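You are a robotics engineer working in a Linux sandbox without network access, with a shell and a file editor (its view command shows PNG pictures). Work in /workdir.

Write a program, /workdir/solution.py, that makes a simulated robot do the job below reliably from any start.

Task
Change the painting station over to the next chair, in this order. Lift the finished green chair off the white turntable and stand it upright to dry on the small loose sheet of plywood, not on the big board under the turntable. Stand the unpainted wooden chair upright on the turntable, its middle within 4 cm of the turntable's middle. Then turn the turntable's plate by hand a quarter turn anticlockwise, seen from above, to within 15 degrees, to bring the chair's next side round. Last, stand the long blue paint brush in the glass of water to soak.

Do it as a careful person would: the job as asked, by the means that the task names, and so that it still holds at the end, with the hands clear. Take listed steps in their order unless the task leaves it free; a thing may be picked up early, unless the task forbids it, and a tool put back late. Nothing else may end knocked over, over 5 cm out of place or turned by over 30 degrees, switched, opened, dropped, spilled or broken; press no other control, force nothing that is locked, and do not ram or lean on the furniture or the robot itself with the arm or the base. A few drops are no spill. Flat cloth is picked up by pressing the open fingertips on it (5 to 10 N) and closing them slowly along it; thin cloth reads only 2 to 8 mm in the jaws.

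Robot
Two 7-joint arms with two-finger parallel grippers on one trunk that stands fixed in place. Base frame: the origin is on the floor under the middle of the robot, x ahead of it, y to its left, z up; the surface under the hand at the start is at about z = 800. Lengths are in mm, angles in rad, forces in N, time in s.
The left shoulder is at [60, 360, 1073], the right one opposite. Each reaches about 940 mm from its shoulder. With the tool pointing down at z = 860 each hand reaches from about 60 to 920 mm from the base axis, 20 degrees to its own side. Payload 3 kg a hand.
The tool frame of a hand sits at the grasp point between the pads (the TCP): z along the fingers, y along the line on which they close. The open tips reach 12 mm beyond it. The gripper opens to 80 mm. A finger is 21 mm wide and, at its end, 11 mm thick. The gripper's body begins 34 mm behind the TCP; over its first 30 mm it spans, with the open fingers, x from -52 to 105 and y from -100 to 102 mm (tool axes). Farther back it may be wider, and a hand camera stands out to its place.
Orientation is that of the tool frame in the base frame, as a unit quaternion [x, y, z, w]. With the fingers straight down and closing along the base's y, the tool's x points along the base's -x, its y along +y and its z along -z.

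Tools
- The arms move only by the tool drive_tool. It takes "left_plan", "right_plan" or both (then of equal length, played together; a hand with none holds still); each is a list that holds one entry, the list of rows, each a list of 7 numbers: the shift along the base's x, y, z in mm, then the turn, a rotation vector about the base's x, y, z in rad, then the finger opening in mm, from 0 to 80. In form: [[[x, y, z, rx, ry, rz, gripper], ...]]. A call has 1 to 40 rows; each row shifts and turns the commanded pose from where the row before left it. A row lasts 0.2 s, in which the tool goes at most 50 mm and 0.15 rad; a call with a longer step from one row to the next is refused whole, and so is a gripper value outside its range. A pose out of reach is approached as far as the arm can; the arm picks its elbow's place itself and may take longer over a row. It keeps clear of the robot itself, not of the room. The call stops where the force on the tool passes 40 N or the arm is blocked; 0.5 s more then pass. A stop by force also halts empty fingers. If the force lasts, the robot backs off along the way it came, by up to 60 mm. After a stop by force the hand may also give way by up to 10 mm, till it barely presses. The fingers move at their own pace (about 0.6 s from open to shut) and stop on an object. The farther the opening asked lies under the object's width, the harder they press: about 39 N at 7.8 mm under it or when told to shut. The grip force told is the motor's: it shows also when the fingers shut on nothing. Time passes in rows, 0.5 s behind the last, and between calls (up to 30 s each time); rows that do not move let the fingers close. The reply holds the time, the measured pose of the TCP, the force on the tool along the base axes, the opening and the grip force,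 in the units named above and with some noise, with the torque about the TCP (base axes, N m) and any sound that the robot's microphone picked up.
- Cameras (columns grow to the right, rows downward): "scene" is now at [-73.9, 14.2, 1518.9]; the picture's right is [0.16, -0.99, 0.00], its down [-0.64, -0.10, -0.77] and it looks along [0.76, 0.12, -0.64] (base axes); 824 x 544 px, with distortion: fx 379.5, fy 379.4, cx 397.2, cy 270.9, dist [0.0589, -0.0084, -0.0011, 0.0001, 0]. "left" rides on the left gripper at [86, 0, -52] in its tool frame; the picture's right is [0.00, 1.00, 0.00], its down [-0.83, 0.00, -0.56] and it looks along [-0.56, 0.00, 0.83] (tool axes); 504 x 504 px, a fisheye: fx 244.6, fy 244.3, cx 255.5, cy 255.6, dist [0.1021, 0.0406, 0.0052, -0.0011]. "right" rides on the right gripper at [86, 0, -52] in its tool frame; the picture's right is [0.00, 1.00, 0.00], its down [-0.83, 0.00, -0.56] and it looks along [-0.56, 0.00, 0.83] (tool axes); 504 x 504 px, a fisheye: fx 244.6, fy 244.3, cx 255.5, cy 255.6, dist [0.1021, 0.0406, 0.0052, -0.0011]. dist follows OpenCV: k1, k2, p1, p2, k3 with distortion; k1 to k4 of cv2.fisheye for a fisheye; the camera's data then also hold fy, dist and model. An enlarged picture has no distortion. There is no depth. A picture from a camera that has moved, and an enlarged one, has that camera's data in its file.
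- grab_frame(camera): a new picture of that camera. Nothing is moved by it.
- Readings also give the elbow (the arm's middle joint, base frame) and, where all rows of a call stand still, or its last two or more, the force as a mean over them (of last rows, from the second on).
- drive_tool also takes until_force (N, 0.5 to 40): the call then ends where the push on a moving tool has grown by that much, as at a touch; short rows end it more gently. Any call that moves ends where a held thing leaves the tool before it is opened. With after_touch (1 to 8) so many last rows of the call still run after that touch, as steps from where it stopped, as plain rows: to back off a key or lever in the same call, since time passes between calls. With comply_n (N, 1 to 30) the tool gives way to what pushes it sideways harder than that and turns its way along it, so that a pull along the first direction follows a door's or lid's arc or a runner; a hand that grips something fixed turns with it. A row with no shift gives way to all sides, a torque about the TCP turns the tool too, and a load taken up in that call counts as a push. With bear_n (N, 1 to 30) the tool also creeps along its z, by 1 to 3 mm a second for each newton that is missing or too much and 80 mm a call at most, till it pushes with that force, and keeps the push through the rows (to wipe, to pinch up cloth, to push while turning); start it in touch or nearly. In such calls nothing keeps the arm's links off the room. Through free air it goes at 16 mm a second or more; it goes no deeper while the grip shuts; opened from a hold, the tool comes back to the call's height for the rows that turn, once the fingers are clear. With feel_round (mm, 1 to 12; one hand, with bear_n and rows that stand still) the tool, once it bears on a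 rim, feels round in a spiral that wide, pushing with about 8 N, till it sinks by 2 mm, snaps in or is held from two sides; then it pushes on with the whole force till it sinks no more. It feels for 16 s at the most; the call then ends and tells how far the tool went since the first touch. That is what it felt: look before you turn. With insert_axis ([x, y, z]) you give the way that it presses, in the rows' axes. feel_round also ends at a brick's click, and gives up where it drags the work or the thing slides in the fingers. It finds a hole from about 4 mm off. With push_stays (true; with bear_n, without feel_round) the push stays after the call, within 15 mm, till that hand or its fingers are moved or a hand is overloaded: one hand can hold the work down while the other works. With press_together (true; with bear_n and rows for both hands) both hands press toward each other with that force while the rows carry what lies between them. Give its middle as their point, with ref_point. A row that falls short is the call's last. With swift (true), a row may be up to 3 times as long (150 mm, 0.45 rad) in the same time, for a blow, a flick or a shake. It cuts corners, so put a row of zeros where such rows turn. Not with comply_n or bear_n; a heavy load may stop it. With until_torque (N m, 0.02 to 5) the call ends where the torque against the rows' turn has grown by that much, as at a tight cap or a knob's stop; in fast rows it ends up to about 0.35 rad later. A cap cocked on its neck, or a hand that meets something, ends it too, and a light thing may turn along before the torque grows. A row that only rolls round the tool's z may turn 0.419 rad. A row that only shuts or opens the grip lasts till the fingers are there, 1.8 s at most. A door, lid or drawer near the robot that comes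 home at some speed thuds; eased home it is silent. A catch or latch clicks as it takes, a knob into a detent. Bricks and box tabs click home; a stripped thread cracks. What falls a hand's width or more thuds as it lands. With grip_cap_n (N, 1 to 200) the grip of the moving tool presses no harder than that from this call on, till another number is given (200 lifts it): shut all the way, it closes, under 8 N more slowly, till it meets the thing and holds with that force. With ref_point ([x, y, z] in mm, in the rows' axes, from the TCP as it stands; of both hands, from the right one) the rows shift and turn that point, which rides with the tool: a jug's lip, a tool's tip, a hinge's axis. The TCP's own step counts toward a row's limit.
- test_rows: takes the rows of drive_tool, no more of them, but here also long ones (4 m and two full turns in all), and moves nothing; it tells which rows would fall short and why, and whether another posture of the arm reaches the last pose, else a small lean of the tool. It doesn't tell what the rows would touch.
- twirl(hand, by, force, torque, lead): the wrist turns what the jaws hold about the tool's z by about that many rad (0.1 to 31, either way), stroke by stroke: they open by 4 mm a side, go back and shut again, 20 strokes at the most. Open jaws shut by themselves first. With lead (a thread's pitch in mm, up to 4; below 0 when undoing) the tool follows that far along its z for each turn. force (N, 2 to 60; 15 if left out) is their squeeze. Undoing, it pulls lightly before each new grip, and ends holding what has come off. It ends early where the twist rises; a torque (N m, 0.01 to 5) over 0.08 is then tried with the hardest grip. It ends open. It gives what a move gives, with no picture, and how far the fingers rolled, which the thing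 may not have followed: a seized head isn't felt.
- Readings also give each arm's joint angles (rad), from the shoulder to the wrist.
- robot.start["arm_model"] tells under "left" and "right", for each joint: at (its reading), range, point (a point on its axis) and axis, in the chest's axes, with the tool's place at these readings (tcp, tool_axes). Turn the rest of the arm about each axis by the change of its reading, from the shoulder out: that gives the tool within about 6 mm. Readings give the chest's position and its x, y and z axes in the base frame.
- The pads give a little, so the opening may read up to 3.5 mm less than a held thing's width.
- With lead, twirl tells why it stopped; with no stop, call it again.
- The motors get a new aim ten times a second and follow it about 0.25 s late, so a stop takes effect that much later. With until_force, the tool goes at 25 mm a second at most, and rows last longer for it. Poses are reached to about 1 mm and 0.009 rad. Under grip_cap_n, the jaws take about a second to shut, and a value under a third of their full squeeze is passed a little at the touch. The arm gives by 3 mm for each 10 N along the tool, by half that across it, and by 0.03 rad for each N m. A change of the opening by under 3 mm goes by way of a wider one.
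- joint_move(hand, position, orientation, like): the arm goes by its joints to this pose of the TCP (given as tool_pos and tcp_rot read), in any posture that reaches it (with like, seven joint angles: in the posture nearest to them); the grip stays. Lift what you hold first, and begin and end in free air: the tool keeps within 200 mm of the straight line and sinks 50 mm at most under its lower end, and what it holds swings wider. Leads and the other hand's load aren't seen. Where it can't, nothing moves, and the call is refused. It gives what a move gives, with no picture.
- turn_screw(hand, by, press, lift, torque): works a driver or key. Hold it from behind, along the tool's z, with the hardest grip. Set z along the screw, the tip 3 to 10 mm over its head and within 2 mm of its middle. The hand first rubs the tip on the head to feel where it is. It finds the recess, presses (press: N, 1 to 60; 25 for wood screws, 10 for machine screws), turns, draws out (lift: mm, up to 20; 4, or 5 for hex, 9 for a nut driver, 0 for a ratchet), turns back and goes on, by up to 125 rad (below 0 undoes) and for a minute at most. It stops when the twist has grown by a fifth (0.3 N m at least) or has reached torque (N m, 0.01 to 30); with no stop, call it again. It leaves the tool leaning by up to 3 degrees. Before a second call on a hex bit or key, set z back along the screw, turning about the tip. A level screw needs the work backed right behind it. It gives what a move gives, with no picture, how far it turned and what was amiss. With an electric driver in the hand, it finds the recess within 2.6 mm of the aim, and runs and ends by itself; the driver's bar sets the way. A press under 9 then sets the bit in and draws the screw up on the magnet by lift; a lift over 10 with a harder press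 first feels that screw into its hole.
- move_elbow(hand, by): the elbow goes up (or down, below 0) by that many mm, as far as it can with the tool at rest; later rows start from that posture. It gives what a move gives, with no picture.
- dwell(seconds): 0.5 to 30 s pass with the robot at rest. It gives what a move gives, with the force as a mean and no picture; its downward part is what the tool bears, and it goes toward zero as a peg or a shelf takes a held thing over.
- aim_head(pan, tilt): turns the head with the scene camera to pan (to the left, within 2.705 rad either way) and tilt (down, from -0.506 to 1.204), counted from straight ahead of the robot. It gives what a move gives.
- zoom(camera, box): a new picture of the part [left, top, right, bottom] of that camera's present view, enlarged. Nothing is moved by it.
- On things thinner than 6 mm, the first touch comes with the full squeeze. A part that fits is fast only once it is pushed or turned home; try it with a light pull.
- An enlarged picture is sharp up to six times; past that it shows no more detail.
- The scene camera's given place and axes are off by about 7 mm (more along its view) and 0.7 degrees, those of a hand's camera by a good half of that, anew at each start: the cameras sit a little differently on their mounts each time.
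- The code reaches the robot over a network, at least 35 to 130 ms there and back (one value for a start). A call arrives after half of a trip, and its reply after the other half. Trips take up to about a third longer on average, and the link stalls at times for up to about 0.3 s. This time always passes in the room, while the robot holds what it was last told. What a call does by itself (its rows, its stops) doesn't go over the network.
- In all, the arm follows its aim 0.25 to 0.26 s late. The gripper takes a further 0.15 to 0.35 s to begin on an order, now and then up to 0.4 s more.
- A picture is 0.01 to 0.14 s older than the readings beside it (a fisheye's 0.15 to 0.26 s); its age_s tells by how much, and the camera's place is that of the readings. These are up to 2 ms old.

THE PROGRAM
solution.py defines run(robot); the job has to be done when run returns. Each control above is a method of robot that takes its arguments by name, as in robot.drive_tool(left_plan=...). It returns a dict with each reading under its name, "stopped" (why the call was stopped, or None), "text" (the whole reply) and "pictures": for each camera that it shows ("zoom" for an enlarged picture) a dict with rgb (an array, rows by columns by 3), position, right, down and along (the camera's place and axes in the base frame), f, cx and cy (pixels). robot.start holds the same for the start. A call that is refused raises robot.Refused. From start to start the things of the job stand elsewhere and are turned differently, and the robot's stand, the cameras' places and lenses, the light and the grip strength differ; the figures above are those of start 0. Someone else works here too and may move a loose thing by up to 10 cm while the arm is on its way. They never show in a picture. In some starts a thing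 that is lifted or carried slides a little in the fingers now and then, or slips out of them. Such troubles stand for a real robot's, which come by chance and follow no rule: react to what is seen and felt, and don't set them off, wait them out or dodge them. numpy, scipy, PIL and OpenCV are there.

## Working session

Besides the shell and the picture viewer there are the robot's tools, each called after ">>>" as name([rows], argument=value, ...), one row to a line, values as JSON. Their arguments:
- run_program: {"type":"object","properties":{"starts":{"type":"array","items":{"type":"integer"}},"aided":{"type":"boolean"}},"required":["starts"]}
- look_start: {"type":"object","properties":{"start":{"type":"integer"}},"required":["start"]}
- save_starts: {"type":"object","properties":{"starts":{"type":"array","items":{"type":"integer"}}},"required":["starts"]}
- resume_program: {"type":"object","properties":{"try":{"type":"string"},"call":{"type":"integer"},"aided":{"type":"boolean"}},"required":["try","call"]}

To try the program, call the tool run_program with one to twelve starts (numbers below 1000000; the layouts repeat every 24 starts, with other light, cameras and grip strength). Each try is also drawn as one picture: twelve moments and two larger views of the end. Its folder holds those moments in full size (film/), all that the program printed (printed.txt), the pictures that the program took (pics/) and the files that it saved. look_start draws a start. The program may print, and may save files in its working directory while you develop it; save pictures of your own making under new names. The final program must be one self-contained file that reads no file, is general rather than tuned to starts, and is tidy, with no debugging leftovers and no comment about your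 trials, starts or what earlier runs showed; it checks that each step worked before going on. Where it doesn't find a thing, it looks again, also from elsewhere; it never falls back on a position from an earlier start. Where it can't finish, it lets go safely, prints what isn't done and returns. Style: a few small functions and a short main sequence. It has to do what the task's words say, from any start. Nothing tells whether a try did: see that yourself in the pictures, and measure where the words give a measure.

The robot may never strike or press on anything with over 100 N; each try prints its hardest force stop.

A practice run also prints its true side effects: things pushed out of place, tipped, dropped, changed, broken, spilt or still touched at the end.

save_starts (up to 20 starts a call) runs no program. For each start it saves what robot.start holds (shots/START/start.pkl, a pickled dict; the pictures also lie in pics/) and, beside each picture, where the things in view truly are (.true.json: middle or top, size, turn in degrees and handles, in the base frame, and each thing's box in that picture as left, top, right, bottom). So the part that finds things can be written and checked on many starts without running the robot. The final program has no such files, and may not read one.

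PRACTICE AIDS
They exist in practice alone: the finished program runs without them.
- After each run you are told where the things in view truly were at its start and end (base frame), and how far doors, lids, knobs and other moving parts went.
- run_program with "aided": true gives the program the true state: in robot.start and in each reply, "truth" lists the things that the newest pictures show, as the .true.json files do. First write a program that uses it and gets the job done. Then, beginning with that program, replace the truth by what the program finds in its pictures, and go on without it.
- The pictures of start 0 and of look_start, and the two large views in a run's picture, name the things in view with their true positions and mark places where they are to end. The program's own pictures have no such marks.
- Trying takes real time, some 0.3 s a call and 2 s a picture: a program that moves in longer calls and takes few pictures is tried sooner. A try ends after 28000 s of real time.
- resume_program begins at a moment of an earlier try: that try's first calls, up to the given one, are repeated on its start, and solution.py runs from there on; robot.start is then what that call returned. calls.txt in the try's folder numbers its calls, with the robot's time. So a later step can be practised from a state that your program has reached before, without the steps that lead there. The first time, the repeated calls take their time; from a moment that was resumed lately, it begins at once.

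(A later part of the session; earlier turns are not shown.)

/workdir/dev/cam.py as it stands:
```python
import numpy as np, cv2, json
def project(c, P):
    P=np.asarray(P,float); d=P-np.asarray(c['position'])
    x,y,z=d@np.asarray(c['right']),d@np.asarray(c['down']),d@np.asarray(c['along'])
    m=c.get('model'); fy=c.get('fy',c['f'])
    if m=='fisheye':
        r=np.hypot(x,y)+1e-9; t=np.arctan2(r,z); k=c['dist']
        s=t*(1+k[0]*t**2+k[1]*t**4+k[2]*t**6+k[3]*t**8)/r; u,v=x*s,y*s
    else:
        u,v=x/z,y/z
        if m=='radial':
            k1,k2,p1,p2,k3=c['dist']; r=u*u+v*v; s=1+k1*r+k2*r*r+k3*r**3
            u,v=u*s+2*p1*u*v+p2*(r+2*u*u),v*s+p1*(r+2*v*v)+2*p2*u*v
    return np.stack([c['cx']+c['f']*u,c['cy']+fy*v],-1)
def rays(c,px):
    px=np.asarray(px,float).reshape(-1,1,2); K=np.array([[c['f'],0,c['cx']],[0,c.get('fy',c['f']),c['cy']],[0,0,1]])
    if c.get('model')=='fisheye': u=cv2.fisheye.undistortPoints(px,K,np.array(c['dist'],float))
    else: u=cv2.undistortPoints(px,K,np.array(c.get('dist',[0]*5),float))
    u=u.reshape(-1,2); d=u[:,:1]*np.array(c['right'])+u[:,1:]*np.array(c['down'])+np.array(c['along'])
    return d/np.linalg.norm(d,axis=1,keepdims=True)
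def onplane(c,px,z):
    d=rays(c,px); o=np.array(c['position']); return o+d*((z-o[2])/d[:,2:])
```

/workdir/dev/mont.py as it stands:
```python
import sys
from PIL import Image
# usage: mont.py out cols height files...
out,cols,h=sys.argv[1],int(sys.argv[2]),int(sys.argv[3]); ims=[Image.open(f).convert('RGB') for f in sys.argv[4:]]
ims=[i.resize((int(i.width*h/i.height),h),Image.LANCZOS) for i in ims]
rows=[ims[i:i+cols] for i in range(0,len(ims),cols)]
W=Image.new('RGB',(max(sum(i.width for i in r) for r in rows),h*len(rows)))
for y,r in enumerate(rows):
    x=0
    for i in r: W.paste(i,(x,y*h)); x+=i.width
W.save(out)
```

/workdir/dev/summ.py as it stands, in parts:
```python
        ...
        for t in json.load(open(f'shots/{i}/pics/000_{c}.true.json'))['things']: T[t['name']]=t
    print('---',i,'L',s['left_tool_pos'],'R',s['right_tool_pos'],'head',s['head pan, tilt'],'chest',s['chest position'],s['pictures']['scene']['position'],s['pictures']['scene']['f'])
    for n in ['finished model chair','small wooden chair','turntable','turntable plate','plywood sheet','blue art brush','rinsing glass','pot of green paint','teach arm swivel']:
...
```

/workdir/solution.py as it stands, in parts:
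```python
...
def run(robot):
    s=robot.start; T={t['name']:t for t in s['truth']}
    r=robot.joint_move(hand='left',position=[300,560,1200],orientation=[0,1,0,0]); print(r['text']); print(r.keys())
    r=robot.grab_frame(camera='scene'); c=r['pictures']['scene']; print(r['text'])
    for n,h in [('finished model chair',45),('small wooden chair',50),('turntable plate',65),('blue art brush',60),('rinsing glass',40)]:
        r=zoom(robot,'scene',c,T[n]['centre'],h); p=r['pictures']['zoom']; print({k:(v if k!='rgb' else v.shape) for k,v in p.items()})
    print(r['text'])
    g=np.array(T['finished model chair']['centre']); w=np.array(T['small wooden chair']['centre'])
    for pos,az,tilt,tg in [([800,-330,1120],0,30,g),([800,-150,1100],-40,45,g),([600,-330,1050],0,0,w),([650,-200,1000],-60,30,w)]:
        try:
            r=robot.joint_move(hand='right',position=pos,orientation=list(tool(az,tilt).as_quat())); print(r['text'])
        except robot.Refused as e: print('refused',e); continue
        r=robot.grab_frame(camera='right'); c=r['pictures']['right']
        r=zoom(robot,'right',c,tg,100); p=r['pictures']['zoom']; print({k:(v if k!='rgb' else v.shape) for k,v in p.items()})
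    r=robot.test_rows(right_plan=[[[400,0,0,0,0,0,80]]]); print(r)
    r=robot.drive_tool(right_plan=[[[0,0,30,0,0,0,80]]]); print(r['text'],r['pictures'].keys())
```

View /workdir/dev/m0.png

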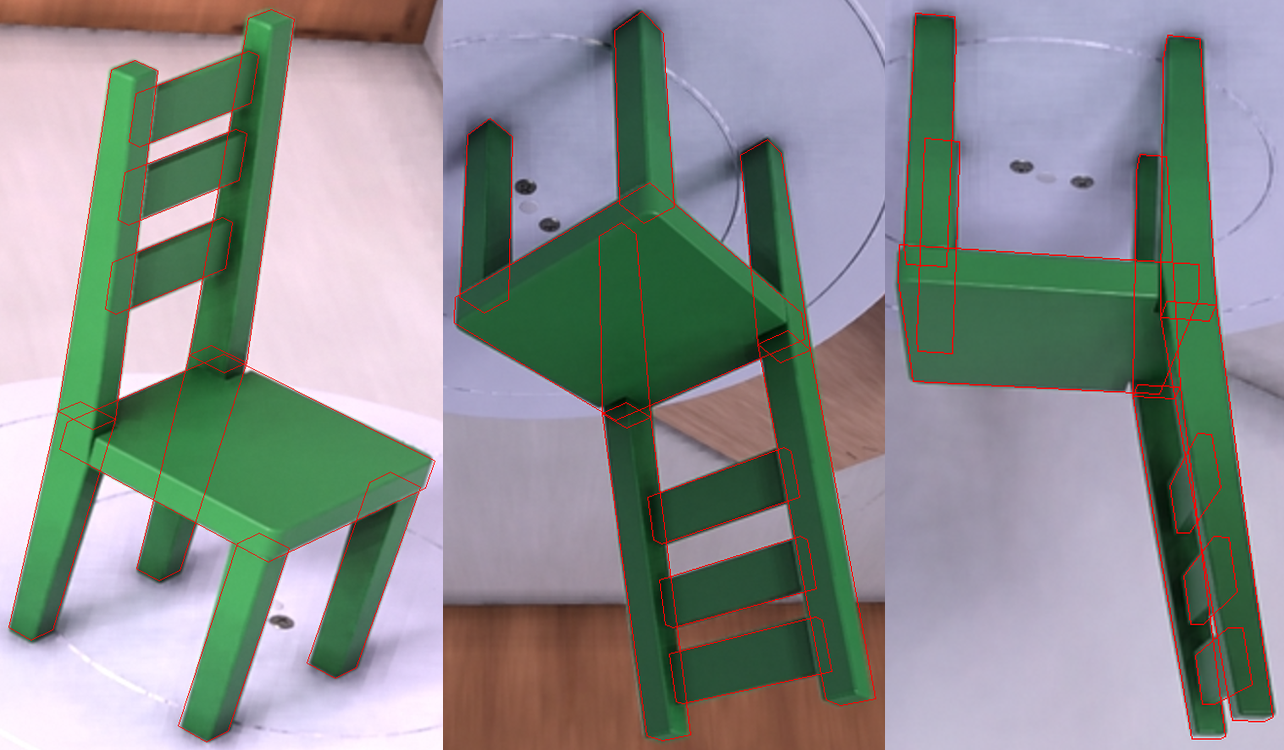

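```bash
cd /workdir; cat > dev/chk.py <<'E'
import sys,pickle; sys.path.insert(0,'dev')
from cam import *
from scipy.spatial.transform import Rotation as Rot
np.set_printoptions(suppress=True,precision=2,linewidth=200)
def fk(m,q):
    R=np.eye(3);t=np.zeros(3)
    for p,a,d in zip(np.array(m['point']),np.array(m['axis']),np.array(q)-m['at']):
        r=Rot.from_rotvec(a*d).as_matrix(); t=t+R@(p-r@p); R=R@r
    return R@m['tcp']+t+[0,0,1073]
s=pickle.load(open('shots/0/start.pkl','rb')); m=s['arm_model']['right']
for q,p in [([0.094, 0.325, -0.058, 1.691, -0.009, 0.607, 0.056],[799.8, -329.4, 1120.0]),([0.916, 0.62, -0.7, 1.456, -0.41, 0.831, 1.316],[799.7, -149.7, 1100.5]),([1.332, 0.431, -1.033, 2.016, -0.201, 0.812, 1.545],[650.3, -200.0, 1000.0])]: print(fk(m,q)-p)
tiles=[]
for i in range(24):
    s=pickle.load(open(f'shots/{i}/start.pkl','rb')); c=s['pictures']['right']; R=Rot.from_quat(s['right_tcp_rot']).as_matrix()
    cp=R.T@(c['position']-s['right_tool_pos'])
    uv=project(c,np.array([[0,-45,2],[0,45,2]])@R.T+s['right_tool_pos'])
    if i<10: print(i,cp,R.T@c['along'],c['f'],c['cx'],c['cy'],c['rgb'].shape,uv.ravel(),s['right_width'])
    if i<8:
        im=c['rgb'].copy()
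        for u in uv: cv2.circle(im,tuple(u.round().astype(int)),2,(255,0,0),-1)
        tiles.append(im[290:440,60:450])
cv2.imwrite('dev/m0.png',np.vstack([np.hstack(tiles[:4]),np.hstack(tiles[4:])])[...,::-1])
E
python3 dev/chk.py
```

```text
[-0.2  -1.2  -0.61]
[-0.33 -0.26 -0.87]
[-0.09  0.07 -0.02]
0 [ 86.5  -1.2 -51.7] [-0.56 -0.    0.83] 244.6 255.5 255.6 (504, 504, 3) [149.66 355.56 367.24 355.28] 80.0
1 [ 86.8  -1.1 -51.7] [-0.56  0.    0.83] 244.6 255.5 255.6 (504, 504, 3) [149.46 356.19 366.6  355.54] 80.1
2 [ 86.8   1.7 -51.6] [-0.56  0.    0.83] 244.6 255.5 255.6 (504, 504, 3) [143.   355.61 360.25 356.21] 79.9
3 [ 87.3   1.1 -51.8] [-0.56 -0.    0.83] 244.6 255.5 255.6 (504, 504, 3) [145.08 356.36 361.42 356.67] 80.0
4 [ 87.7  -0.1 -51.7] [-0.56  0.    0.83] 244.6 255.5 255.6 (504, 504, 3) [147.55 357.1  363.45 356.98] 80.0
5 [ 87.9  -0.6 -52. ] [-0.56  0.    0.83] 244.6 255.5 255.6 (504, 504, 3) [149.1  356.67 364.25 356.43] 80.0
6 [ 85.6   0.6 -51.8] [-0.56 -0.    0.83] 244.6 255.5 255.6 (504, 504, 3) [145.05 353.75 363.7  353.93] 80.0
7 [ 86.3  -1.4 -51.2] [-0.56 -0.    0.83] 244.6 255.5 255.6 (504, 504, 3) [149.91 356.19 368.44 355.77] 80.0
8 [ 87.3   0.8 -52.1] [-0.56  0.    0.83] 244.6 255.5 255.6 (504, 504, 3) [145.57 355.79 361.5  356.21] 80.0
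9 [ 86.9    1.23 -52.1 ] [-0.56 -0.    0.83] 244.6 255.5 255.6 (504, 504, 3) [144.6  354.84 361.03 355.52] 80.2
```

View /workdir/dev/m0.png

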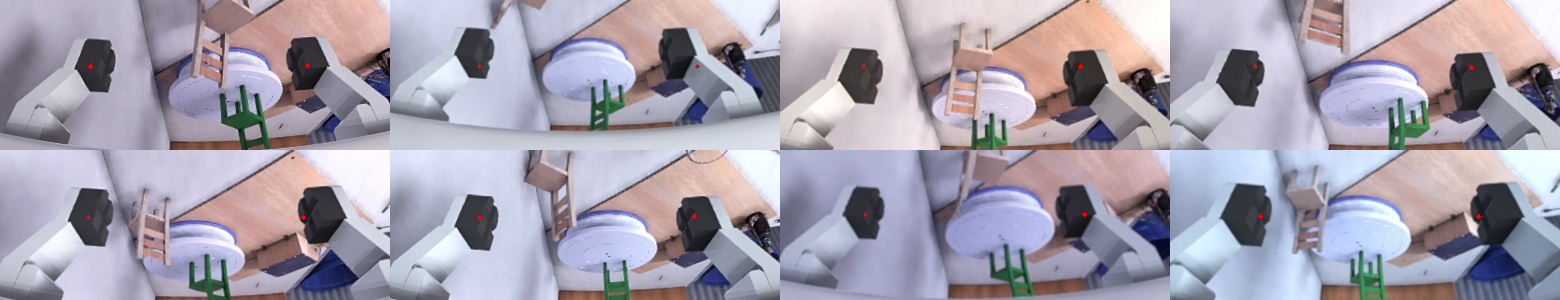

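```bash
cd /workdir; mkdir -p src; cat > src/a_geom.py <<'E'
"""Changes the painting station over to the next chair. Lengths in mm, poses as 4x4 matrices."""
import itertools

import cv2
import numpy as np
from scipy.spatial import ConvexHull
from scipy.spatial.transform import Rotation

X, Y, Z = np.eye(3)
TABLE_Z, SHEET_Z, PLATE_Z = 800.0, 809.0, 880.0
PLATE_RADIUS, GLASS_RADIUS, GLASS_HEIGHT = 140.0, 39.0, 92.0


class Failed(Exception):
    """A step could not be done."""


# ---------------------------------------------------------------- geometry

def unit(v):
    return v / (np.linalg.norm(v, axis=-1, keepdims=True) + 1e-12)


def pose(position=(0, 0, 0), turn=(0, 0, 0)):
    """Pose (or poses) from a position and a rotation vector."""
    position, turn = np.broadcast_arrays(np.array(position, float), np.array(turn, float))
    T = np.tile(np.eye(4), position.shape[:-1] + (1, 1))
    T[..., :3, :3] = Rotation.from_rotvec(turn.reshape(-1, 3).copy()).as_matrix().reshape(T[..., :3, :3].shape)
    T[..., :3, 3] = position
    return T


def spin(axis, degrees):
    return pose(turn=np.multiply.outer(np.radians(degrees), axis))


def frame(position, y, z):
    """Pose with the given z axis and, as nearly as may be, the given y axis."""
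    x = unit(np.cross(y, z))
    return np.vstack([np.column_stack([x, np.cross(unit(z), x), unit(z), position]), [0, 0, 0, 1]])


def moved(T, points):
    return points @ np.swapaxes(T[..., :3, :3], -1, -2) + T[..., None, :3, 3]


def turn_between(A, B):
    """Rotation vector, in base axes, that takes A's orientation to B's."""
    return Rotation.from_matrix(B[..., :3, :3] @ np.swapaxes(A[..., :3, :3], -1, -2)).as_rotvec()


def gap(A, B):
    """Distance in mm and angle in degrees between two poses."""
    return np.linalg.norm(A[:3, 3] - B[:3, 3]), np.degrees(np.linalg.norm(turn_between(A, B)))


def line(A, B, step=20.0, step_turn=0.08):
    """Evenly spaced poses from A (left out) to B."""
    shift, turn = B[:3, 3] - A[:3, 3], turn_between(A, B)
    count = int(max(np.linalg.norm(shift) / step, np.linalg.norm(turn) / step_turn)) + 1
    share = np.arange(1, count + 1)[:, None] / count
    return pose(A[:3, 3] + share * shift, share * turn) @ pose(turn=turn_between(np.eye(4), A))


def grid(*axes):
    return np.stack(np.meshgrid(*axes, indexing='ij'), -1).reshape(-1, len(axes))


def box_skin(low, high, step):
    """Points on the surface of a box."""
    points = grid(*[np.linspace(a, b, int(abs(b - a) / step) + 2) for a, b in zip(low, high)])
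    return points[(np.isclose(points, low) | np.isclose(points, high)).any(1)]

E
cat > src/b_arm.py <<'E'

# ---------------------------------------------------------------- the arm

PALM = np.vstack([box_skin((-34, -102, -100), (34, 102, -34), 17), box_skin((-52, -25, -100), (-34, 25, -34), 25),
                  box_skin((50, -22, -85), (105, 22, -34), 18)])


def fingers(opening):
    """Points on both fingers, in the tool frame."""
    one = np.vstack([box_skin((-10.5, 0, -8), (10.5, 11, 12), 11), box_skin((-10.5, 4, -34), (10.5, 24, -20), 14)])
    one = one + Y * opening / 2
    return np.vstack([one, one * (1, -1, 1)])


class Arm:
    """Kinematics of one arm and its moves; the robot's last reply is kept in `state`."""

    def __init__(self, robot, side):
        model = robot.start['arm_model'][side]
        chest = np.array(robot.start['chest position'])
        self.robot, self.side, self.state, self.opening = robot, side, robot.start, 80.0
        self.home, self.axes = np.array(model['at']), unit(np.array(model['axis']))
        self.points = model['point'] + chest
        self.low, self.high = np.array(model['range']).T + [[0.06], [-0.06]]
        self.low[3] = 0.52
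        self.tool_home = frame(model['tcp'] + chest, *np.array(model['tool_axes'])[1:])
        self.shoulder = self.points[0]

    def read(self, name):
        return np.array(self.state[f'{self.side}_{name}'])

    @property
    def tool(self):
        return pose(self.read('tool_pos'), Rotation.from_quat(self.read('tcp_rot')).as_rotvec())

    @property
    def joints(self):
        return self.read('joint angles')

    def forward(self, q):
        """Tool poses, joint places and joint axes for rows of joint angles."""
        links = pose(self.points, (q - self.home)[..., None] * self.axes) @ pose(-self.points)
        for j in range(1, 7):
            links[:, j] = links[:, j - 1] @ links[:, j]
        turned = links[..., :3, :3]
        return (links[:, 6] @ self.tool_home, np.einsum('njab,jb->nja', turned, self.points) + links[..., :3, 3],
                np.einsum('njab,jb->nja', turned, self.axes))

    def solve(self, targets, q, rounds=6, relax=0.0):
        """Joint angles near q that reach the targets, and which do; relax draws the elbow up and off the limits."""
        for _ in range(rounds):
            tool, places, axes = self.forward(q)
            error = np.hstack([(targets[:, :3, 3] - tool[:, :3, 3]) / 300, turn_between(tool, targets)])
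            J = np.concatenate([np.cross(axes, tool[:, None, :3, 3] - places) / 300, axes], 2).transpose(0, 2, 1)
            wish = relax * (np.clip(q, self.low + 0.5, self.high - 0.5) - q - q * (0, 0, 0.4, 0, 0.1, 0, 0))
            damping = (1e-4 + 0.05 * (error ** 2).sum(1))[:, None, None] * np.eye(6)
            step = wish + (J.mT @ np.linalg.solve(J @ J.mT + damping, error[..., None] - J @ wish[..., None]))[..., 0]
            q = np.clip(q + step / np.maximum(1, np.abs(step).max(1, keepdims=True) / 0.5), self.low, self.high)
        return q, np.linalg.norm(error, axis=1) < 0.006

    def postures(self, targets):
        """For each target the easiest posture, and its strain (inf where out of reach)."""
        seeds = np.tile(self.home, (3 * len(targets), 1))
        seeds[:, 6] = np.tile(self.low[6] + np.array([0.15, 0.5, 0.85]) * (self.high[6] - self.low[6]), len(targets))
        goals = np.repeat(targets, 3, 0)
        q, reached = self.solve(goals, self.solve(goals, seeds, 24, 0.4)[0])
        tight = np.maximum(0, 1 - np.minimum(q - self.low, self.high - q) / 0.4)
        strain = np.where(reached, (tight ** 2).sum(1) + 0.15 * q[:, 2] ** 2 + 0.08 * q[:, 4] ** 2, np.inf).reshape(-1, 3)
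        return q.reshape(-1, 3, 7)[np.arange(len(targets)), strain.argmin(1)], strain.min(1)

    def follow(self, q, path):
        """Joint angles along a path of tool poses, or None where the arm can't follow it."""
        track = [q]
        for target in path:
            q, reached = self.solve(target[None], track[-1][None], 7)
            if not reached[0] or np.abs(q[0] - track[-1]).max() > 0.6:
                return None
            track.append(q[0])
        return np.array(track[1:])

    def balls(self, q):
        """Centres and radii of balls that cover the arm from the upper arm to the flange."""
        tool, places, axes = self.forward(q)
        elbow, wrist, last, along = places[:, 3], places[:, 5], places[:, 6], tool[:, :3, 2]
        centres = [places[:, 2], elbow + 30 * axes[:, 3], elbow - 30 * axes[:, 3], wrist + 35 * axes[:, 5],
                   wrist - 35 * axes[:, 5]] + [elbow + s * (wrist - elbow) for s in (0.25, 0.5, 0.75)]
        centres += [tool[:, :3, 3] - back * along for back in (130, 170, 210, 240)]
        return np.stack(centres, 1), np.array([65, 65, 65, 58, 58, 78, 78, 78, 52, 52, 52, 50])

    def call(self, name, **arguments):
        self.state = getattr(self.robot, name)(**arguments)
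        return self.state['stopped']

    def drive(self, path, **options):
        """Leads the tool through the poses; returns why it was stopped, or None."""
        for first in range(0, len(path), 40):
            poses = np.concatenate([[self.tool], path[first:first + 40]])
            rows = np.c_[np.diff(poses[:, :3, 3], axis=0), turn_between(poses[:-1], poses[1:]),
                         np.full(len(poses) - 1, self.opening)]
            if self.call('drive_tool', **{f'{self.side}_plan': [rows.tolist()]}, **options):
                return self.state['stopped']
        return None

    def go(self, target, step=20.0, **options):
        return self.drive(line(self.tool, target, step), **options)

    def grip(self, opening, **options):
        """Moves the fingers and returns the opening that they reach."""
        self.opening = float(opening)
        self.call('drive_tool', **{f'{self.side}_plan': [[[0.0] * 6 + [self.opening]] * 6]}, **options)
        return float(self.read('width'))

    def swing(self, goal):
        """Goes to a posture along the straight way of the joints."""
        start = self.joints
        hops = int(np.abs(goal - start).max() / 0.9) + 1
        for q in np.linspace(start, goal, hops + 1)[1:]:
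            tool = self.forward(q[None])[0][0]
            if self.call('joint_move', hand=self.side, position=tool[:3, 3].tolist(), like=q.tolist(),
                         orientation=Rotation.from_matrix(tool[:3, :3]).as_quat().tolist()):
                raise Failed(f"the arm was stopped on its way: {self.state['stopped']}")

E
cat > dev/exp1.py <<'E'
np.set_printoptions(suppress=True,precision=2,linewidth=200)
LOG=open('log.txt','w')
def log(*a): print(*a,file=LOG,flush=True)
def aim(p,az,tilt,roll): return pose(p)@spin(Z,az)@spin(Y,180-tilt)@spin(Z,roll)
def truth(arm,name):
    r=arm.robot.grab_frame(camera='scene'); T={t['name']:t for t in r['truth']}
    if name not in T: T={t['name']:t for t in arm.robot.grab_frame(camera='right')['truth']}
    log({k:v for k,v in T.get(name,{}).items() if k in('name','centre','yaw','tilt','now','foot_top_z')}); return T.get(name)
def st(arm,tag):
    s=arm.state; log(tag,'t',s['t'],arm.read('tool_pos'),'F',arm.read('ft_force'),'w',arm.read('width'),arm.read('grip_force'),'q',arm.joints,'el',arm.read('elbow'),s['stopped'],[k for k in s if not k.startswith(('left_','right_','chest','head','t','stopped','pictures'))])
def goto(arm,T):
    q,s=arm.postures(T[None]); log('ik',q[0],s); arm.swing(q[0]); st(arm,'swing')
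def go(arm,T,tag,**k):
    tr=arm.follow(arm.joints,line(arm.tool,T)); log('   pred',None if tr is None else tr[-1]); arm.go(T,**k); st(arm,tag)
def run(robot):
    L,R=Arm(robot,'left'),Arm(robot,'right'); T={t['name']:t for t in robot.start['truth']}
    goto(L,aim((200,620,1200),0,0,0)); R.state=L.state
    u,n=unit(np.array([0,-.15,1])),unit(np.array([0,1,.15]))
    g=T['finished model chair']; G=pose(np.array(g['centre'])-85*Z)@spin(Z,g['yaw'])
    a=np.radians(60); gr=frame((29.5,-37.3,155),-n,-(np.cos(a)*u+np.sin(a)*X))
    if (G@gr)[2,0]<0: gr=gr@spin(Z,180)
    go(R,pose((50,120,80))@R.tool,'out')
    goto(R,pose((-80,60,100))@G@gr@pose(-70*Z)); R.grip(45); go(R,G@gr@pose(-70*Z),'pre'); robot.grab_frame(camera='right')
    go(R,G@gr,'in',step=10); R.grip(0); st(R,'shut'); robot.grab_frame(camera='right'); truth(R,'turntable plate')
    go(R,pose(40*Z)@R.tool,'lift',step=10); robot.grab_frame(camera='right'); truth(R,'finished model chair')
    P=pose(np.array(T['plywood sheet']['centre'])+5*Z)@spin(Z,g['yaw']+75)
    go(R,pose(110*Z)@P@gr,'carry'); go(R,pose(10*Z)@P@gr,'low'); go(R,pose(-8*Z)@P@gr,'touch',step=2,until_force=3)
    log(R.state['text']); R.grip(45); st(R,'open'); go(R,R.tool@pose(-70*Z),'back'); truth(R,'finished model chair'); go(R,pose(150*Z)@R.tool,'up')
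    w=T['small wooden chair']; W=pose(np.array(w['centre'])-85*Z)@spin(Z,w['yaw'])
    a=np.radians(45); gr=frame((0,-37,152),X,-(np.cos(a)*u+np.sin(a)*n))
    if (W@gr)[2,0]<0: gr=gr@spin(Z,180)
    R.grip(80); goto(R,pose((0,60,100))@W@gr@pose(-70*Z)); go(R,W@gr@pose(-70*Z),'pre'); robot.grab_frame(camera='right')
    go(R,W@gr,'in',step=10); R.grip(0); st(R,'shut'); robot.grab_frame(camera='right'); go(R,pose(110*Z)@R.tool,'lift',step=10)
    C=np.array(T['turntable']['top']); P=pose(C-(35,0,0))@spin(Z,90)
    go(R,pose(30*Z)@P@gr,'carry'); go(R,pose(-8*Z)@P@gr,'touch',step=2,until_force=3); R.grip(80); go(R,R.tool@pose(-90*Z),'back'); truth(R,'small wooden chair'); truth(R,'turntable plate')
    R.grip(0); st(R,'shut empty')
    at=lambda a,z:aim(C+(122*np.cos(np.radians(a)),122*np.sin(np.radians(a)),z),-10,50,180)
    go(R,pose((-100,0,0))@R.tool,'o'); go(R,at(135,40),'over'); go(R,at(135,5),'touch',step=2,until_force=3); log(R.state['text'])
    z=R.tool[2,3]-880
    for a0 in (135,165,195):
        R.drive(np.array([at(a,z-.7) for a in np.arange(a0+3,a0+31,3)])); st(R,'arc'); truth(R,'turntable plate')
    go(R,pose(30*Z)@R.tool,'off'); truth(R,'turntable plate'); truth(R,'small wooden chair'); go(R,pose((-150,50,200))@R.tool,'off')
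    b=T['blue art brush']; B=pose(b['centre'])@spin(Z,b['yaw']); gr=frame((-37,0,9),Y,-Z)
    R.grip(35); goto(R,pose(250*Z)@B@gr); go(R,pose(60*Z)@B@gr,'pre'); robot.grab_frame(camera='right'); go(R,pose(8*Z)@B@gr,'in'); go(R,pose(-8*Z)@B@gr,'touch',step=2,until_force=3)
    go(R,pose(1*Z)@R.tool,'ease'); hold=np.linalg.inv(B)@R.tool; R.grip(0); st(R,'shut'); go(R,pose(250*Z)@R.tool,'lift'); robot.grab_frame(camera='right'); truth(R,'blue art brush')
    gl=np.array(T['rinsing glass']['centre'])-46*Z
    P=pose(gl)@spin(Z,180)@pose((22,0,16))@spin(Y,62)@pose((-112,0,0))
    go(R,P@pose((-125,0,0))@hold,'over'); robot.grab_frame(camera='right'); go(R,P@pose((-15,0,0))@hold,'in',step=10); go(R,P@pose((12,0,0))@hold,'touch',step=1.5,until_force=1.5); truth(R,'blue art brush')
    R.grip(30); go(R,R.tool@pose(-70*Z),'back'); robot.grab_frame(camera='right'); truth(R,'blue art brush')
E
cat src/a_geom.py src/b_arm.py dev/exp1.py > solution.py
```

```text
(no output)
```

>>> run_program(starts=[0], aided=true)

```text
start 0: the program ran to its end; ended at 130 s after 73 calls; force stops 0; side effects: chair tipped; shelf chair was dragged, not carried; picture: runs/004_start0/film.png
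truly, at the start (base frame, mm): finished model chair middle [951.0, -306.0, 965.0], turned 132.0 degrees; plywood sheet middle [440.0, 307.0, 804.0], turned -136.0 degrees; small wooden chair middle [696.0, -368.0, 885.0], turned 50.0 degrees; turntable top [974.0, -341.0, 880.0], turned -180.0 degrees; turntable plate middle [974.0, -341.0, 872.0], turned to 0.0 degrees (shut 0.0, open 90.0); blue art brush middle [390.0, -77.0, 805.0], turned 100.0 degrees; rinsing glass middle [544.0, -203.0, 846.0], turned -10.0 degrees; teach arm upper link middle [913.0, 108.0, 927.0], turned to -0.0 degrees (shut 0.0, open 60.0); teach arm fore link middle [904.0, 83.0, 890.0], turned to 0.0 degrees (shut 0.0, open 100.0); teach arm hand middle [899.0, 99.0, 838.0], turned to 0.0 degrees (shut 0.0, open 110.0); lid of the green paint middle [620.0, 295.0, 845.0], turned 180.0 degrees; lid of the blue paint middle [700.0, 295.0, 845.0], turned 180.0 degrees; teach arm swivel middle [937.0, 133.0, 884.0], turned to -0.0 degrees (shut 0.0, open -45.0); lid of the red paint middle [780.0, 295.0, 845.0], turned 180.0 degrees; pot of green paint middle [620.0, 295.0, 823.0], turned 180.0 degrees; pot of blue paint middle [700.0, 295.0, 823.0], turned 180.0 degrees
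truly, at the end (base frame, mm): finished model chair middle [943.0, -362.0, 965.0], turned -141.0 degrees; plywood sheet middle [440.0, 307.0, 804.0], turned -136.0 degrees; small wooden chair middle [676.0, -434.0, 834.0], turned 28.0 degrees; turntable top [974.0, -341.0, 880.0], turned -95.0 degrees; turntable plate middle [974.0, -341.0, 872.0], turned to 85.4 degrees (shut 0.0, open 90.0); blue art brush middle [581.0, -203.0, 902.0], turned -180.0 degrees; rinsing glass middle [544.0, -203.0, 846.0], turned -10.0 degrees
truly, parts that move: turntable plate turns from 0 (shut) to 90 (open) degrees: 0 at the start, -0.1 to 85.6 on the way, 85.4 at the end; teach arm upper link turns from 0 (shut) to 60 (open) degrees: -0 at the start, -0 to -0 on the way, -0 at the end; teach arm fore link turns from 0 (shut) to 100 (open) degrees: 0 at the start, 0 to 0 on the way, 0 at the end; teach arm hand turns from 0 (shut) to 110 (open) degrees: 0 at the start, 0 to 0 on the way, 0 at the end; teach arm swivel turns from 0 (shut) to -45 (open) degrees: -0 at the start, -0 to -0 on the way, -0 at the end; turntable knob turns from -135 (shut) to 135 (open) degrees: -0 at the start, -0 to -0 on the way, -0 at the end; yellow play button slides from 0 (shut) to 1 (open) mm: -0 at the start, -0 to -0 on the way, -0 at the end; power switch turns from 0 (shut) to 28 (open) degrees: 0 at the start, 0 to 0 on the way, 0 at the end
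```

```bash
cd /workdir; grep -v "^left_\|^chest\|^head\|^right_\|^t:" runs/004_start0/log.txt | cut -c1-260; python3 dev/mont.py dev/m0.png 4 270 runs/004_start0/film/*.png
```

```text
ik [-0.58 -0.9  -0.32  2.46 -0.25  1.56 -0.78] [0.02]
swing t 5.3 [ 200.2  620.3 1199.4] F [ 0.4  0.2 -0.1] w 79.9 0.1 q [-0.57 -0.9  -0.33  2.46 -0.25  1.56 -0.78] el [-123.2  277.3 1331.8] None []
   pred [-0.03 -0.29  0.15  2.09  0.05  1.34  0.1 ]
out t 7.6 [ 523.8 -292.9 1182.9] F [-0.2 -1.  -0.6] w 80.0 0.0 q [-0.03 -0.29  0.15  2.1   0.04  1.34  0.11] el [  45.4 -345.3 1399.6] None ["right joints allow a turn about the tool's z of"]
ik [ 0.52  0.79 -0.12  0.9  -0.98  1.32 -1.75] [0.08]
swing t 12.8 [ 842.  -150.8 1170. ] F [-1.1  0.8  0.8] w 80.0 0.1 q [ 0.53  0.79 -0.13  0.9  -0.97  1.32 -1.75] el [ 308.9 -226.7 1234.5] None []
   pred None
pre t 17.4 [ 905.3 -199.4 1087.8] F [-0.3 -0.5 -0.6] w 44.8 0.0 q [ 0.41  1.18 -0.16  0.44 -0.89  1.28 -1.86] el [ 364.9 -244.5 1117.5] None ['right hand out of reach, approached as far as the arm can', "right joints allow a turn about the tool's z of"]
   pred None
in t 19.1 [ 909.6 -206.3 1080.5] F [-0.4  0.5  0.3] w 44.8 0.1 q [ 0.41  1.18 -0.21  0.46 -0.85  1.25 -1.86] el [ 363.8 -248.8 1116.8] None ['right hand out of reach, approached as far as the arm can', "right joints allow a turn about the tool's z of"]
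shut t 21.3 [ 909.5 -206.2 1080.7] F [-0.1 -0.3 -0.6] w 0.0 30.3 q [ 0.41  1.18 -0.21  0.46 -0.85  1.25 -1.86] el [ 363.8 -248.8 1116.8] None ["right joints allow a turn about the tool's z of"]
{'name': 'turntable plate', 'centre': [974.0, -341.0, 872.0], 'now': 0.0}
   pred None
lift t 23.0 [ 906.6 -207.6 1103.5] F [ 0.2 -0.1 -0.2] w 0.0 29.9 q [ 0.41  1.16 -0.24  0.45 -0.81  1.26 -1.9 ] el [ 360.4 -248.  1125.6] None ['right hand out of reach, approached as far as the arm can', "right joints allow a turn about the tool's z of"]
{'name': 'finished model chair', 'centre': [951.0, -306.0, 965.0], 'yaw': 132.0, 'tilt': 0, 'foot_top_z': [880.0, 1049.0]}
   pred [ 0.94  0.47  0.33  1.65 -1.51  0.8  -1.48]
carry t 31.5 [ 396.1  324.7 1073.9] F [-0.8 -1.1 -0.7] w 0.0 30.4 q [ 1.11  0.45  0.11  1.67 -1.44  0.73 -1.49] el [ 146.8 -167.8 1322.3] None ["right joints allow a turn about the tool's z of"]
   pred [ 1.14  0.59  0.07  1.66 -1.59  0.71 -1.28]
low t 33.0 [ 396.5  326.6 1001.8] F [1.3 0.2 0. ] w 0.0 30.2 q [ 1.13  0.55  0.08  1.67 -1.56  0.71 -1.33] el [ 154.6 -144.8 1296.8] None ['right hand out of reach, approached as far as the arm can', "right joints allow a turn about the tool's z of"]
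   pred [ 1.14  0.62  0.07  1.65 -1.62  0.71 -1.24]
touch t 38.2 [ 396.6  326.4 1001.7] F [-0.1  0.2 -0.5] w 0.0 30.6 q [ 1.13  0.55  0.08  1.67 -1.55  0.71 -1.33] el [ 154.6 -144.8 1296.8] None ["right joints allow a turn about the tool's z of"]
right joints allow a turn about the tool's z of: [3.316, 0.0]
open t 40.6 [ 396.6  326.4 1001.7] F [-0.1 -0.1 -0.5] w 44.6 0.1 q [ 1.13  0.55  0.08  1.67 -1.55  0.71 -1.33] el [ 154.6 -144.8 1296.8] None ["right joints allow a turn about the tool's z of"]
   pred [ 1.17  0.39  0.12  1.83 -1.51  0.78 -1.32]
back t 41.5 [ 396.6  326.4 1001.7] F [ 0.5 -0.3  0.7] w 44.6 0.0 q [ 1.13  0.55  0.08  1.67 -1.55  0.71 -1.33] el [ 154.6 -144.8 1296.8] None ['right hand out of reach, approached as far as the arm can', "right joints allow a turn about the tool's z of"]
{'name': 'finished model chair', 'centre': [951.0, -306.0, 965.0], 'yaw': 132.0, 'tilt': 0, 'foot_top_z': [880.0, 1049.0]}
   pred [ 1.09  0.37  0.15  1.61 -1.3   0.77 -1.67]
up t 43.9 [ 395.7  325.9 1151.7] F [ 0.6  0.2 -0.2] w 44.6 0.1 q [ 1.08  0.37  0.15  1.62 -1.3   0.77 -1.67] el [ 137.1 -186.8 1339.4] None ["right joints allow a turn about the tool's z of"]
ik [ 0.16  0.07  0.01  2.03 -0.73  0.74 -1.8 ] [0.04]
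swing t 50.3 [ 691.9 -305.  1107.8] F [0.7 0.3 0.3] w 79.4 0.0 q [ 0.3   0.07 -0.14  2.03 -0.71  0.74 -1.81] el [ 159.9 -338.7 1386. ] None []
   pred [ 0.24  0.19 -0.22  2.14 -0.88  0.48 -1.69]
pre t 52.9 [ 693.7 -364.3 1008.6] F [-0.4 -0.4  0.4] w 79.4 0.0 q [ 0.23  0.19 -0.21  2.13 -0.87  0.48 -1.7 ] el [ 198.  -345.  1368.4] None ["right joints allow a turn about the tool's z of"]
   pred [ 0.19  0.37 -0.25  2.04 -0.92  0.37 -1.65]
in t 55.1 [ 723.6 -392.3  952.4] F [ 0.  -0.3 -0.8] w 79.4 0.2 q [ 0.19  0.37 -0.25  2.04 -0.93  0.38 -1.65] el [ 246.2 -340.2 1339. ] None ["right joints allow a turn about the tool's z of"]
shut t 57.3 [ 723.6 -392.1  952.4] F [ 1.1 -0.3 -0.2] w 67.0 38.9 q [ 0.19  0.37 -0.25  2.04 -0.93  0.38 -1.64] el [ 246.2 -340.2 1339. ] None ["right joints allow a turn about the tool's z of"]
   pred [ 0.16  0.19 -0.18  2.01 -0.74  0.56 -1.89]
lift t 59.8 [ 723.7 -391.9 1019.8] F [-0.5  0.   0.6] w 0.0 28.7 q [ 0.16  0.25 -0.19  2.03 -0.81  0.49 -1.8 ] el [ 216.2 -349.2 1357.6] stopped in row 9 (right hand): the held thing left the tool; the commanded pose is now the measured one ["right joints allo
   pred None
carry t 63.5 [ 965.1 -343.8 1059.4] F [0.4 0.5 0.4] w 0.0 29.2 q [-0.06  1.16  0.28  0.52 -0.33  0.85 -3.01] el [ 381.8 -357.8 1126.2] None ['right hand out of reach, approached as far as the arm can', "right joints allow a turn about the tool's z of"]
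   pred None
touch t 66.0 [ 967.6 -343.2 1044.7] F [-0.1  0.6 -0.4] w 0.0 29.1 q [-0.01  1.18  0.12  0.49 -0.16  0.83 -3.06] el [ 384.8 -357.3 1115.5] None ['right hand out of reach, approached as far as the arm can', "right joints allow a turn about the tool's z of"]
   pred [-0.08  0.72  0.16  1.14 -0.19  0.66 -3.  ]
back t 70.0 [ 914.8 -342.5 1116.3] F [-0.2 -0.1 -0.9] w 80.1 0.0 q [-0.07  0.72  0.14  1.14 -0.18  0.66 -3.01] el [ 330.  -368.  1255.7] None ["right joints allow a turn about the tool's z of"]
{'name': 'small wooden chair', 'centre': [722.0, -388.0, 885.0], 'yaw': 54.0, 'tilt': 0, 'foot_top_z': [800.0, 969.0]}
{'name': 'turntable plate', 'centre': [974.0, -341.0, 872.0], 'now': 0.0}
shut empty t 73.1 [ 914.8 -342.2 1116.6] F [-1.1 -0.1  0.8] w 0.0 30.3 q [-0.07  0.72  0.14  1.13 -0.18  0.66 -3.01] el [ 330.  -368.  1255.7] None ["right joints allow a turn about the tool's z of"]
   pred [-0.11  0.35  0.15  1.72 -0.17  0.44 -2.98]
o t 75.0 [ 814.3 -342.3 1115.6] F [ 0.1 -0.2 -0.5] w 0.0 30.2 q [-0.13  0.35  0.17  1.73 -0.17  0.44 -2.98] el [ 245.9 -369.2 1343. ] None ["right joints allow a turn about the tool's z of"]
   pred [ 0.44  0.92 -0.46  1.46 -0.45 -0.   -2.21]
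over t 78.9 [ 888.2 -255.   920.4] F [-0.2  0.2 -0.2] w 0.0 30.2 q [ 0.42  0.92 -0.45  1.46 -0.49 -0.   -2.19] el [ 343.7 -272.4 1207.8] None ["right joints allow a turn about the tool's z of"]
   pred [ 0.45  1.   -0.49  1.43 -0.47 -0.04 -2.15]
touch t 82.6 [ 887.2 -255.4  895.7] F [0.3 0.  0.4] w 0.0 30.2 q [ 0.44  0.97 -0.48  1.44 -0.48 -0.03 -2.15] el [ 353.2 -262.8 1189.3] stopped in row 15 (right hand): the force on the tool changed by as much as was asked; the commanded pose now lies on the row
right joints allow a turn about the tool's z of: [5.585, -1.92]
stopped in row 15 (right hand): the force on the tool changed by as much as was asked; the commanded pose now lies on the row's line, as far along as the tool got
arc t 85.2 [ 856.4 -310.2  895.7] F [-0.5  0.2  1.7] w 0.0 29.9 q [ 0.43  0.9  -0.53  1.62 -0.54 -0.17 -2.14] el [ 345.2 -276.6 1214.5] None ["right joints allow a turn about the tool's z of"]
{'name': 'turntable plate', 'centre': [974.0, -341.0, 872.0], 'now': 26.4}
arc t 87.9 [ 855.9 -372.   895.6] F [-1.5  0.   3.4] w 0.0 30.6 q [ 0.28  0.88 -0.47  1.62 -0.61 -0.21 -2.18] el [ 349.4 -315.5 1216.1] None ["right joints allow a turn about the tool's z of"]
{'name': 'turntable plate', 'centre': [974.0, -341.0, 872.0], 'now': 55.8}
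arc t 90.7 [ 888.2 -426.5  895.7] F [1.9 1.7 3.7] w 0.0 30.3 q [ 0.    0.94 -0.22  1.43 -0.7  -0.13 -2.28] el [ 361.3 -377.1 1192.8] None ["right joints allow a turn about the tool's z of"]
{'name': 'turntable plate', 'centre': [974.0, -341.0, 872.0], 'now': 85.6}
   pred [-0.04  0.87 -0.16  1.46 -0.72 -0.09 -2.31]
off t 92.6 [ 887.9 -426.7  923.9] F [-1.1 -0.5 -0.1] w 0.0 30.4 q [-0.04  0.87 -0.16  1.46 -0.72 -0.09 -2.3 ] el [ 350.5 -388.2 1211.1] None ["right joints allow a turn about the tool's z of"]
{'name': 'turntable plate', 'centre': [974.0, -341.0, 872.0], 'now': 85.4}
{'name': 'small wooden chair', 'centre': [676.0, -434.0, 834.0], 'yaw': 28.0, 'tilt': 89, 'foot_top_z': [797.0, 872.0]}
   pred [ 0.08  0.12 -0.18  2.11 -0.75  0.06 -2.33]
off t 96.2 [ 738.7 -377.  1124.2] F [-0.1 -0.4  0.3] w 0.0 30.4 q [ 0.1   0.12 -0.21  2.11 -0.73  0.06 -2.35] el [ 178.4 -365.6 1377.5] None ["right joints allow a turn about the tool's z of"]
ik [ 0.65 -0.39 -0.02  2.5  -0.01  1.03 -1.11] [0.]
swing t 101.7 [ 396.7 -113.2 1064.4] F [0.2 0.7 0.6] w 35.2 0.0 q [ 0.62 -0.39  0.01  2.49  0.    1.03 -1.11] el [  24.1 -382.3 1396.6] None []
   pred [ 0.62  0.01  0.01  2.67 -0.    0.46 -1.11]
pre t 104.4 [ 396.8 -112.9  874.5] F [ 0.  -0.2  0.7] w 35.2 0.0 q [ 0.61  0.01  0.02  2.67  0.01  0.46 -1.12] el [ 128.3 -313.4 1386.7] None ["right joints allow a turn about the tool's z of"]
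   pred [ 0.62  0.17  0.01  2.67 -0.01  0.31 -1.11]
in t 105.8 [ 396.5 -113.9  821.4] F [-0.1 -0.5 -0.1] w 35.2 0.0 q [ 0.61  0.17  0.02  2.67 -0.01  0.3  -1.11] el [ 169.3 -279.  1370. ] None ["right joints allow a turn about the tool's z of"]
   pred [ 0.61  0.22  0.02  2.66 -0.01  0.26 -1.1 ]
touch t 107.9 [ 396.1 -113.4  812.2] F [ 0.2 -0.2  0.9] w 35.2 0.0 q [ 0.61  0.2   0.02  2.66 -0.01  0.28 -1.11] el [ 177.  -277.9 1364.4] stopped in row 7 (right hand): the force on the tool changed by as much as was asked; the commanded pose now lies on the 
   pred [ 0.61  0.2   0.02  2.66 -0.01  0.28 -1.11]
ease t 108.7 [ 396.3 -113.4  813. ] F [ 0.7  0.5 -0.7] w 35.2 0.1 q [ 0.61  0.2   0.02  2.66 -0.01  0.28 -1.11] el [ 180.9 -276.7 1364. ] None ["right joints allow a turn about the tool's z of"]
shut t 110.9 [ 396.3 -113.4  813. ] F [ 0.2  0.8 -0.9] w 5.3 39.0 q [ 0.61  0.2   0.02  2.66 -0.01  0.28 -1.1 ] el [ 180.9 -276.7 1364. ] None ["right joints allow a turn about the tool's z of"]
   pred [ 0.61 -0.39  0.02  2.5   0.01  1.03 -1.12]
lift t 114.2 [ 396.4 -113.9 1062.7] F [-0.6  0.  -0.7] w 5.3 39.0 q [ 0.59 -0.39  0.03  2.5   0.02  1.03 -1.12] el [  23.1 -381.1 1399. ] None ["right joints allow a turn about the tool's z of"]
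{'name': 'blue art brush', 'centre': [390.0, -78.0, 1054.0], 'yaw': 100.0, 'tilt': 1, 'foot_top_z': [1049.0, 1059.0]}
   pred [ 0.23  0.02 -0.01  2.22 -2.26  0.25 -0.76]
over t 119.6 [ 643.1 -203.5 1062.4] F [-1.   0.5  0.2] w 5.3 38.8 q [ 0.22  0.02 -0.    2.22 -2.26  0.26 -0.77] el [ 145.9 -339.7 1385.6] None ["right joints allow a turn about the tool's z of"]
   pred [ 0.26  0.06  0.04  2.41 -2.52  0.47 -0.43]
in t 122.8 [ 590.9 -203.6  963.9] F [-1.2  0.2 -0.2] w 5.3 38.8 q [ 0.26  0.06  0.05  2.41 -2.53  0.47 -0.42] el [ 156.6 -330.2 1385.8] None ["right joints allow a turn about the tool's z of"]
   pred [ 0.27  0.09  0.06  2.45 -2.55  0.53 -0.37]
touch t 126.3 [ 583.5 -202.9  947.1] F [-0.4 -0.3  0.6] w 5.3 39.1 q [ 0.26  0.08  0.06  2.44 -2.55  0.52 -0.39] el [ 163.4 -329.8 1384. ] stopped in row 15 (right hand): the force on the tool changed by as much as was asked; the commanded pose now lies on the
{'name': 'blue art brush', 'centre': [573.0, -203.0, 911.0], 'yaw': -179.0, 'tilt': 62, 'foot_top_z': [809.0, 1013.0]}
   pred [ 0.28 -0.15  0.08  2.62 -2.44  0.49 -0.46]
back t 130.1 [ 521.1 -203.6  979.8] F [ 0.   0.4 -1.2] w 30.6 0.0 q [ 0.28 -0.15  0.08  2.62 -2.45  0.49 -0.46] el [  92.6 -344.5 1400. ] None ["right joints allow a turn about the tool's z of"]
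{'name': 'blue art brush', 'centre': [581.0, -203.0, 902.0], 'yaw': -180.0, 'tilt': 53, 'foot_top_z': [808.0, 995.0]}
```

View /workdir/dev/m0.png

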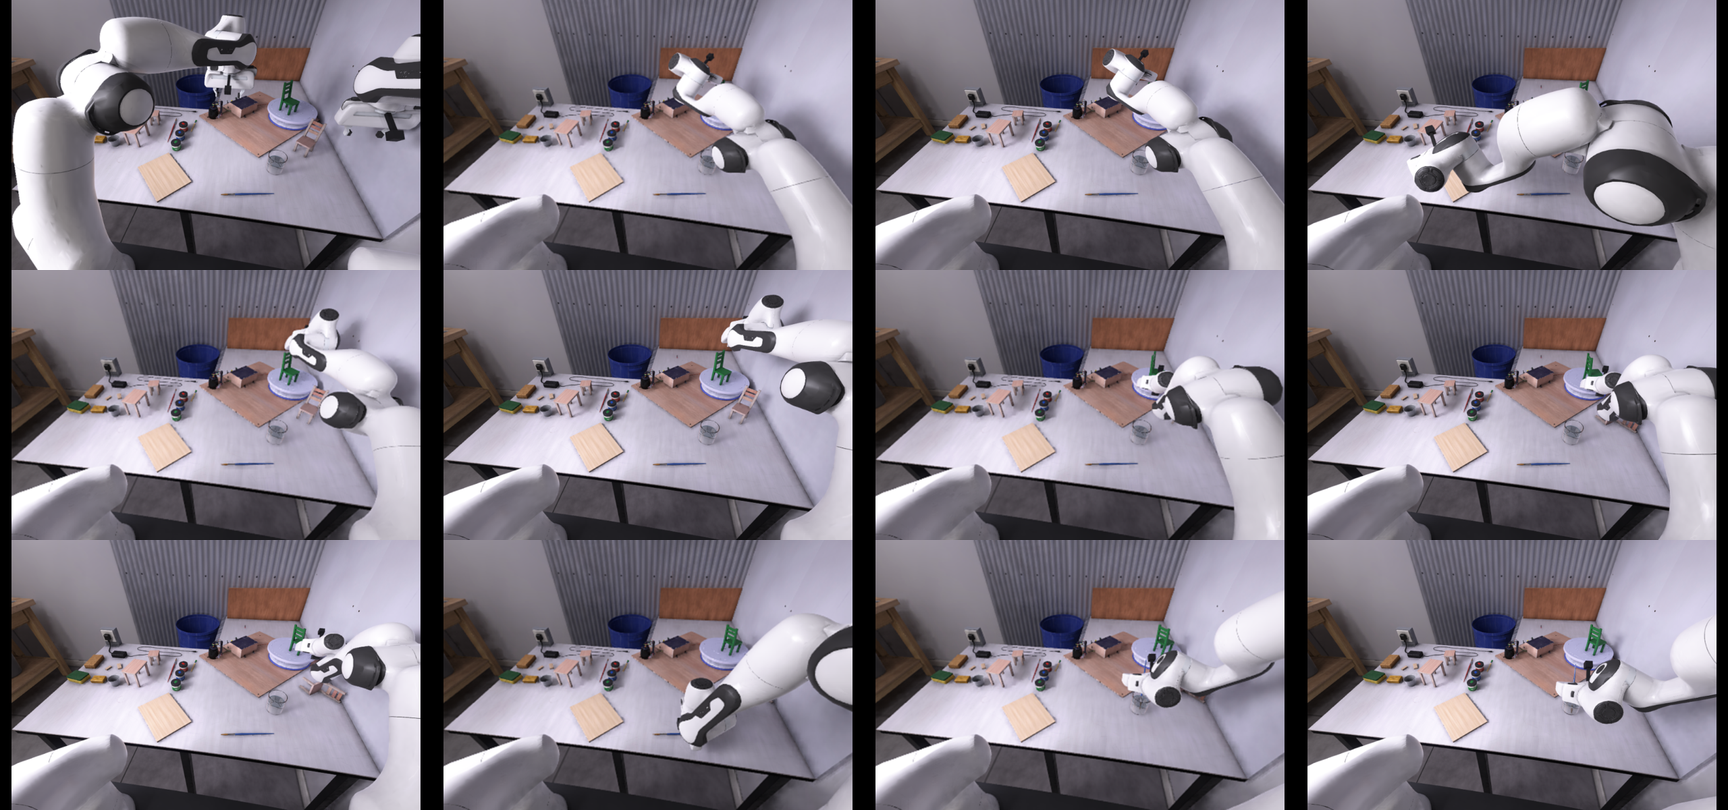

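```bash
cd /workdir; sed -n 28,42p runs/004_start0/calls.txt | tr '\n' ';'; ls runs/004_start0/pics/*right.png | xargs -n1 basename | tr '\n' ' '; P=runs/004_start0/pics; python3 dev/mont.py dev/m0.png 4 420 $(ls $P/*right.png | sed -n '5,6p;8,9p')
```

```text
28 53.0 s grab_frame;29 55.1 s drive_tool;30 57.3 s drive_tool;31 57.4 s grab_frame;32 59.8 s drive_tool;33 63.5 s drive_tool;34 66.0 s drive_tool;35 68.4 s drive_tool;36 70.0 s drive_tool;37 70.2 s grab_frame;38 70.3 s grab_frame;39 73.1 s drive_tool;40 75.0 s drive_tool;41 78.9 s drive_tool;42 82.6 s drive_tool;000_right.png 012_right.png 015_right.png 018_right.png 034_right.png 038_right.png 070_right.png 077_right.png 080_right.png 087_right.png 
```

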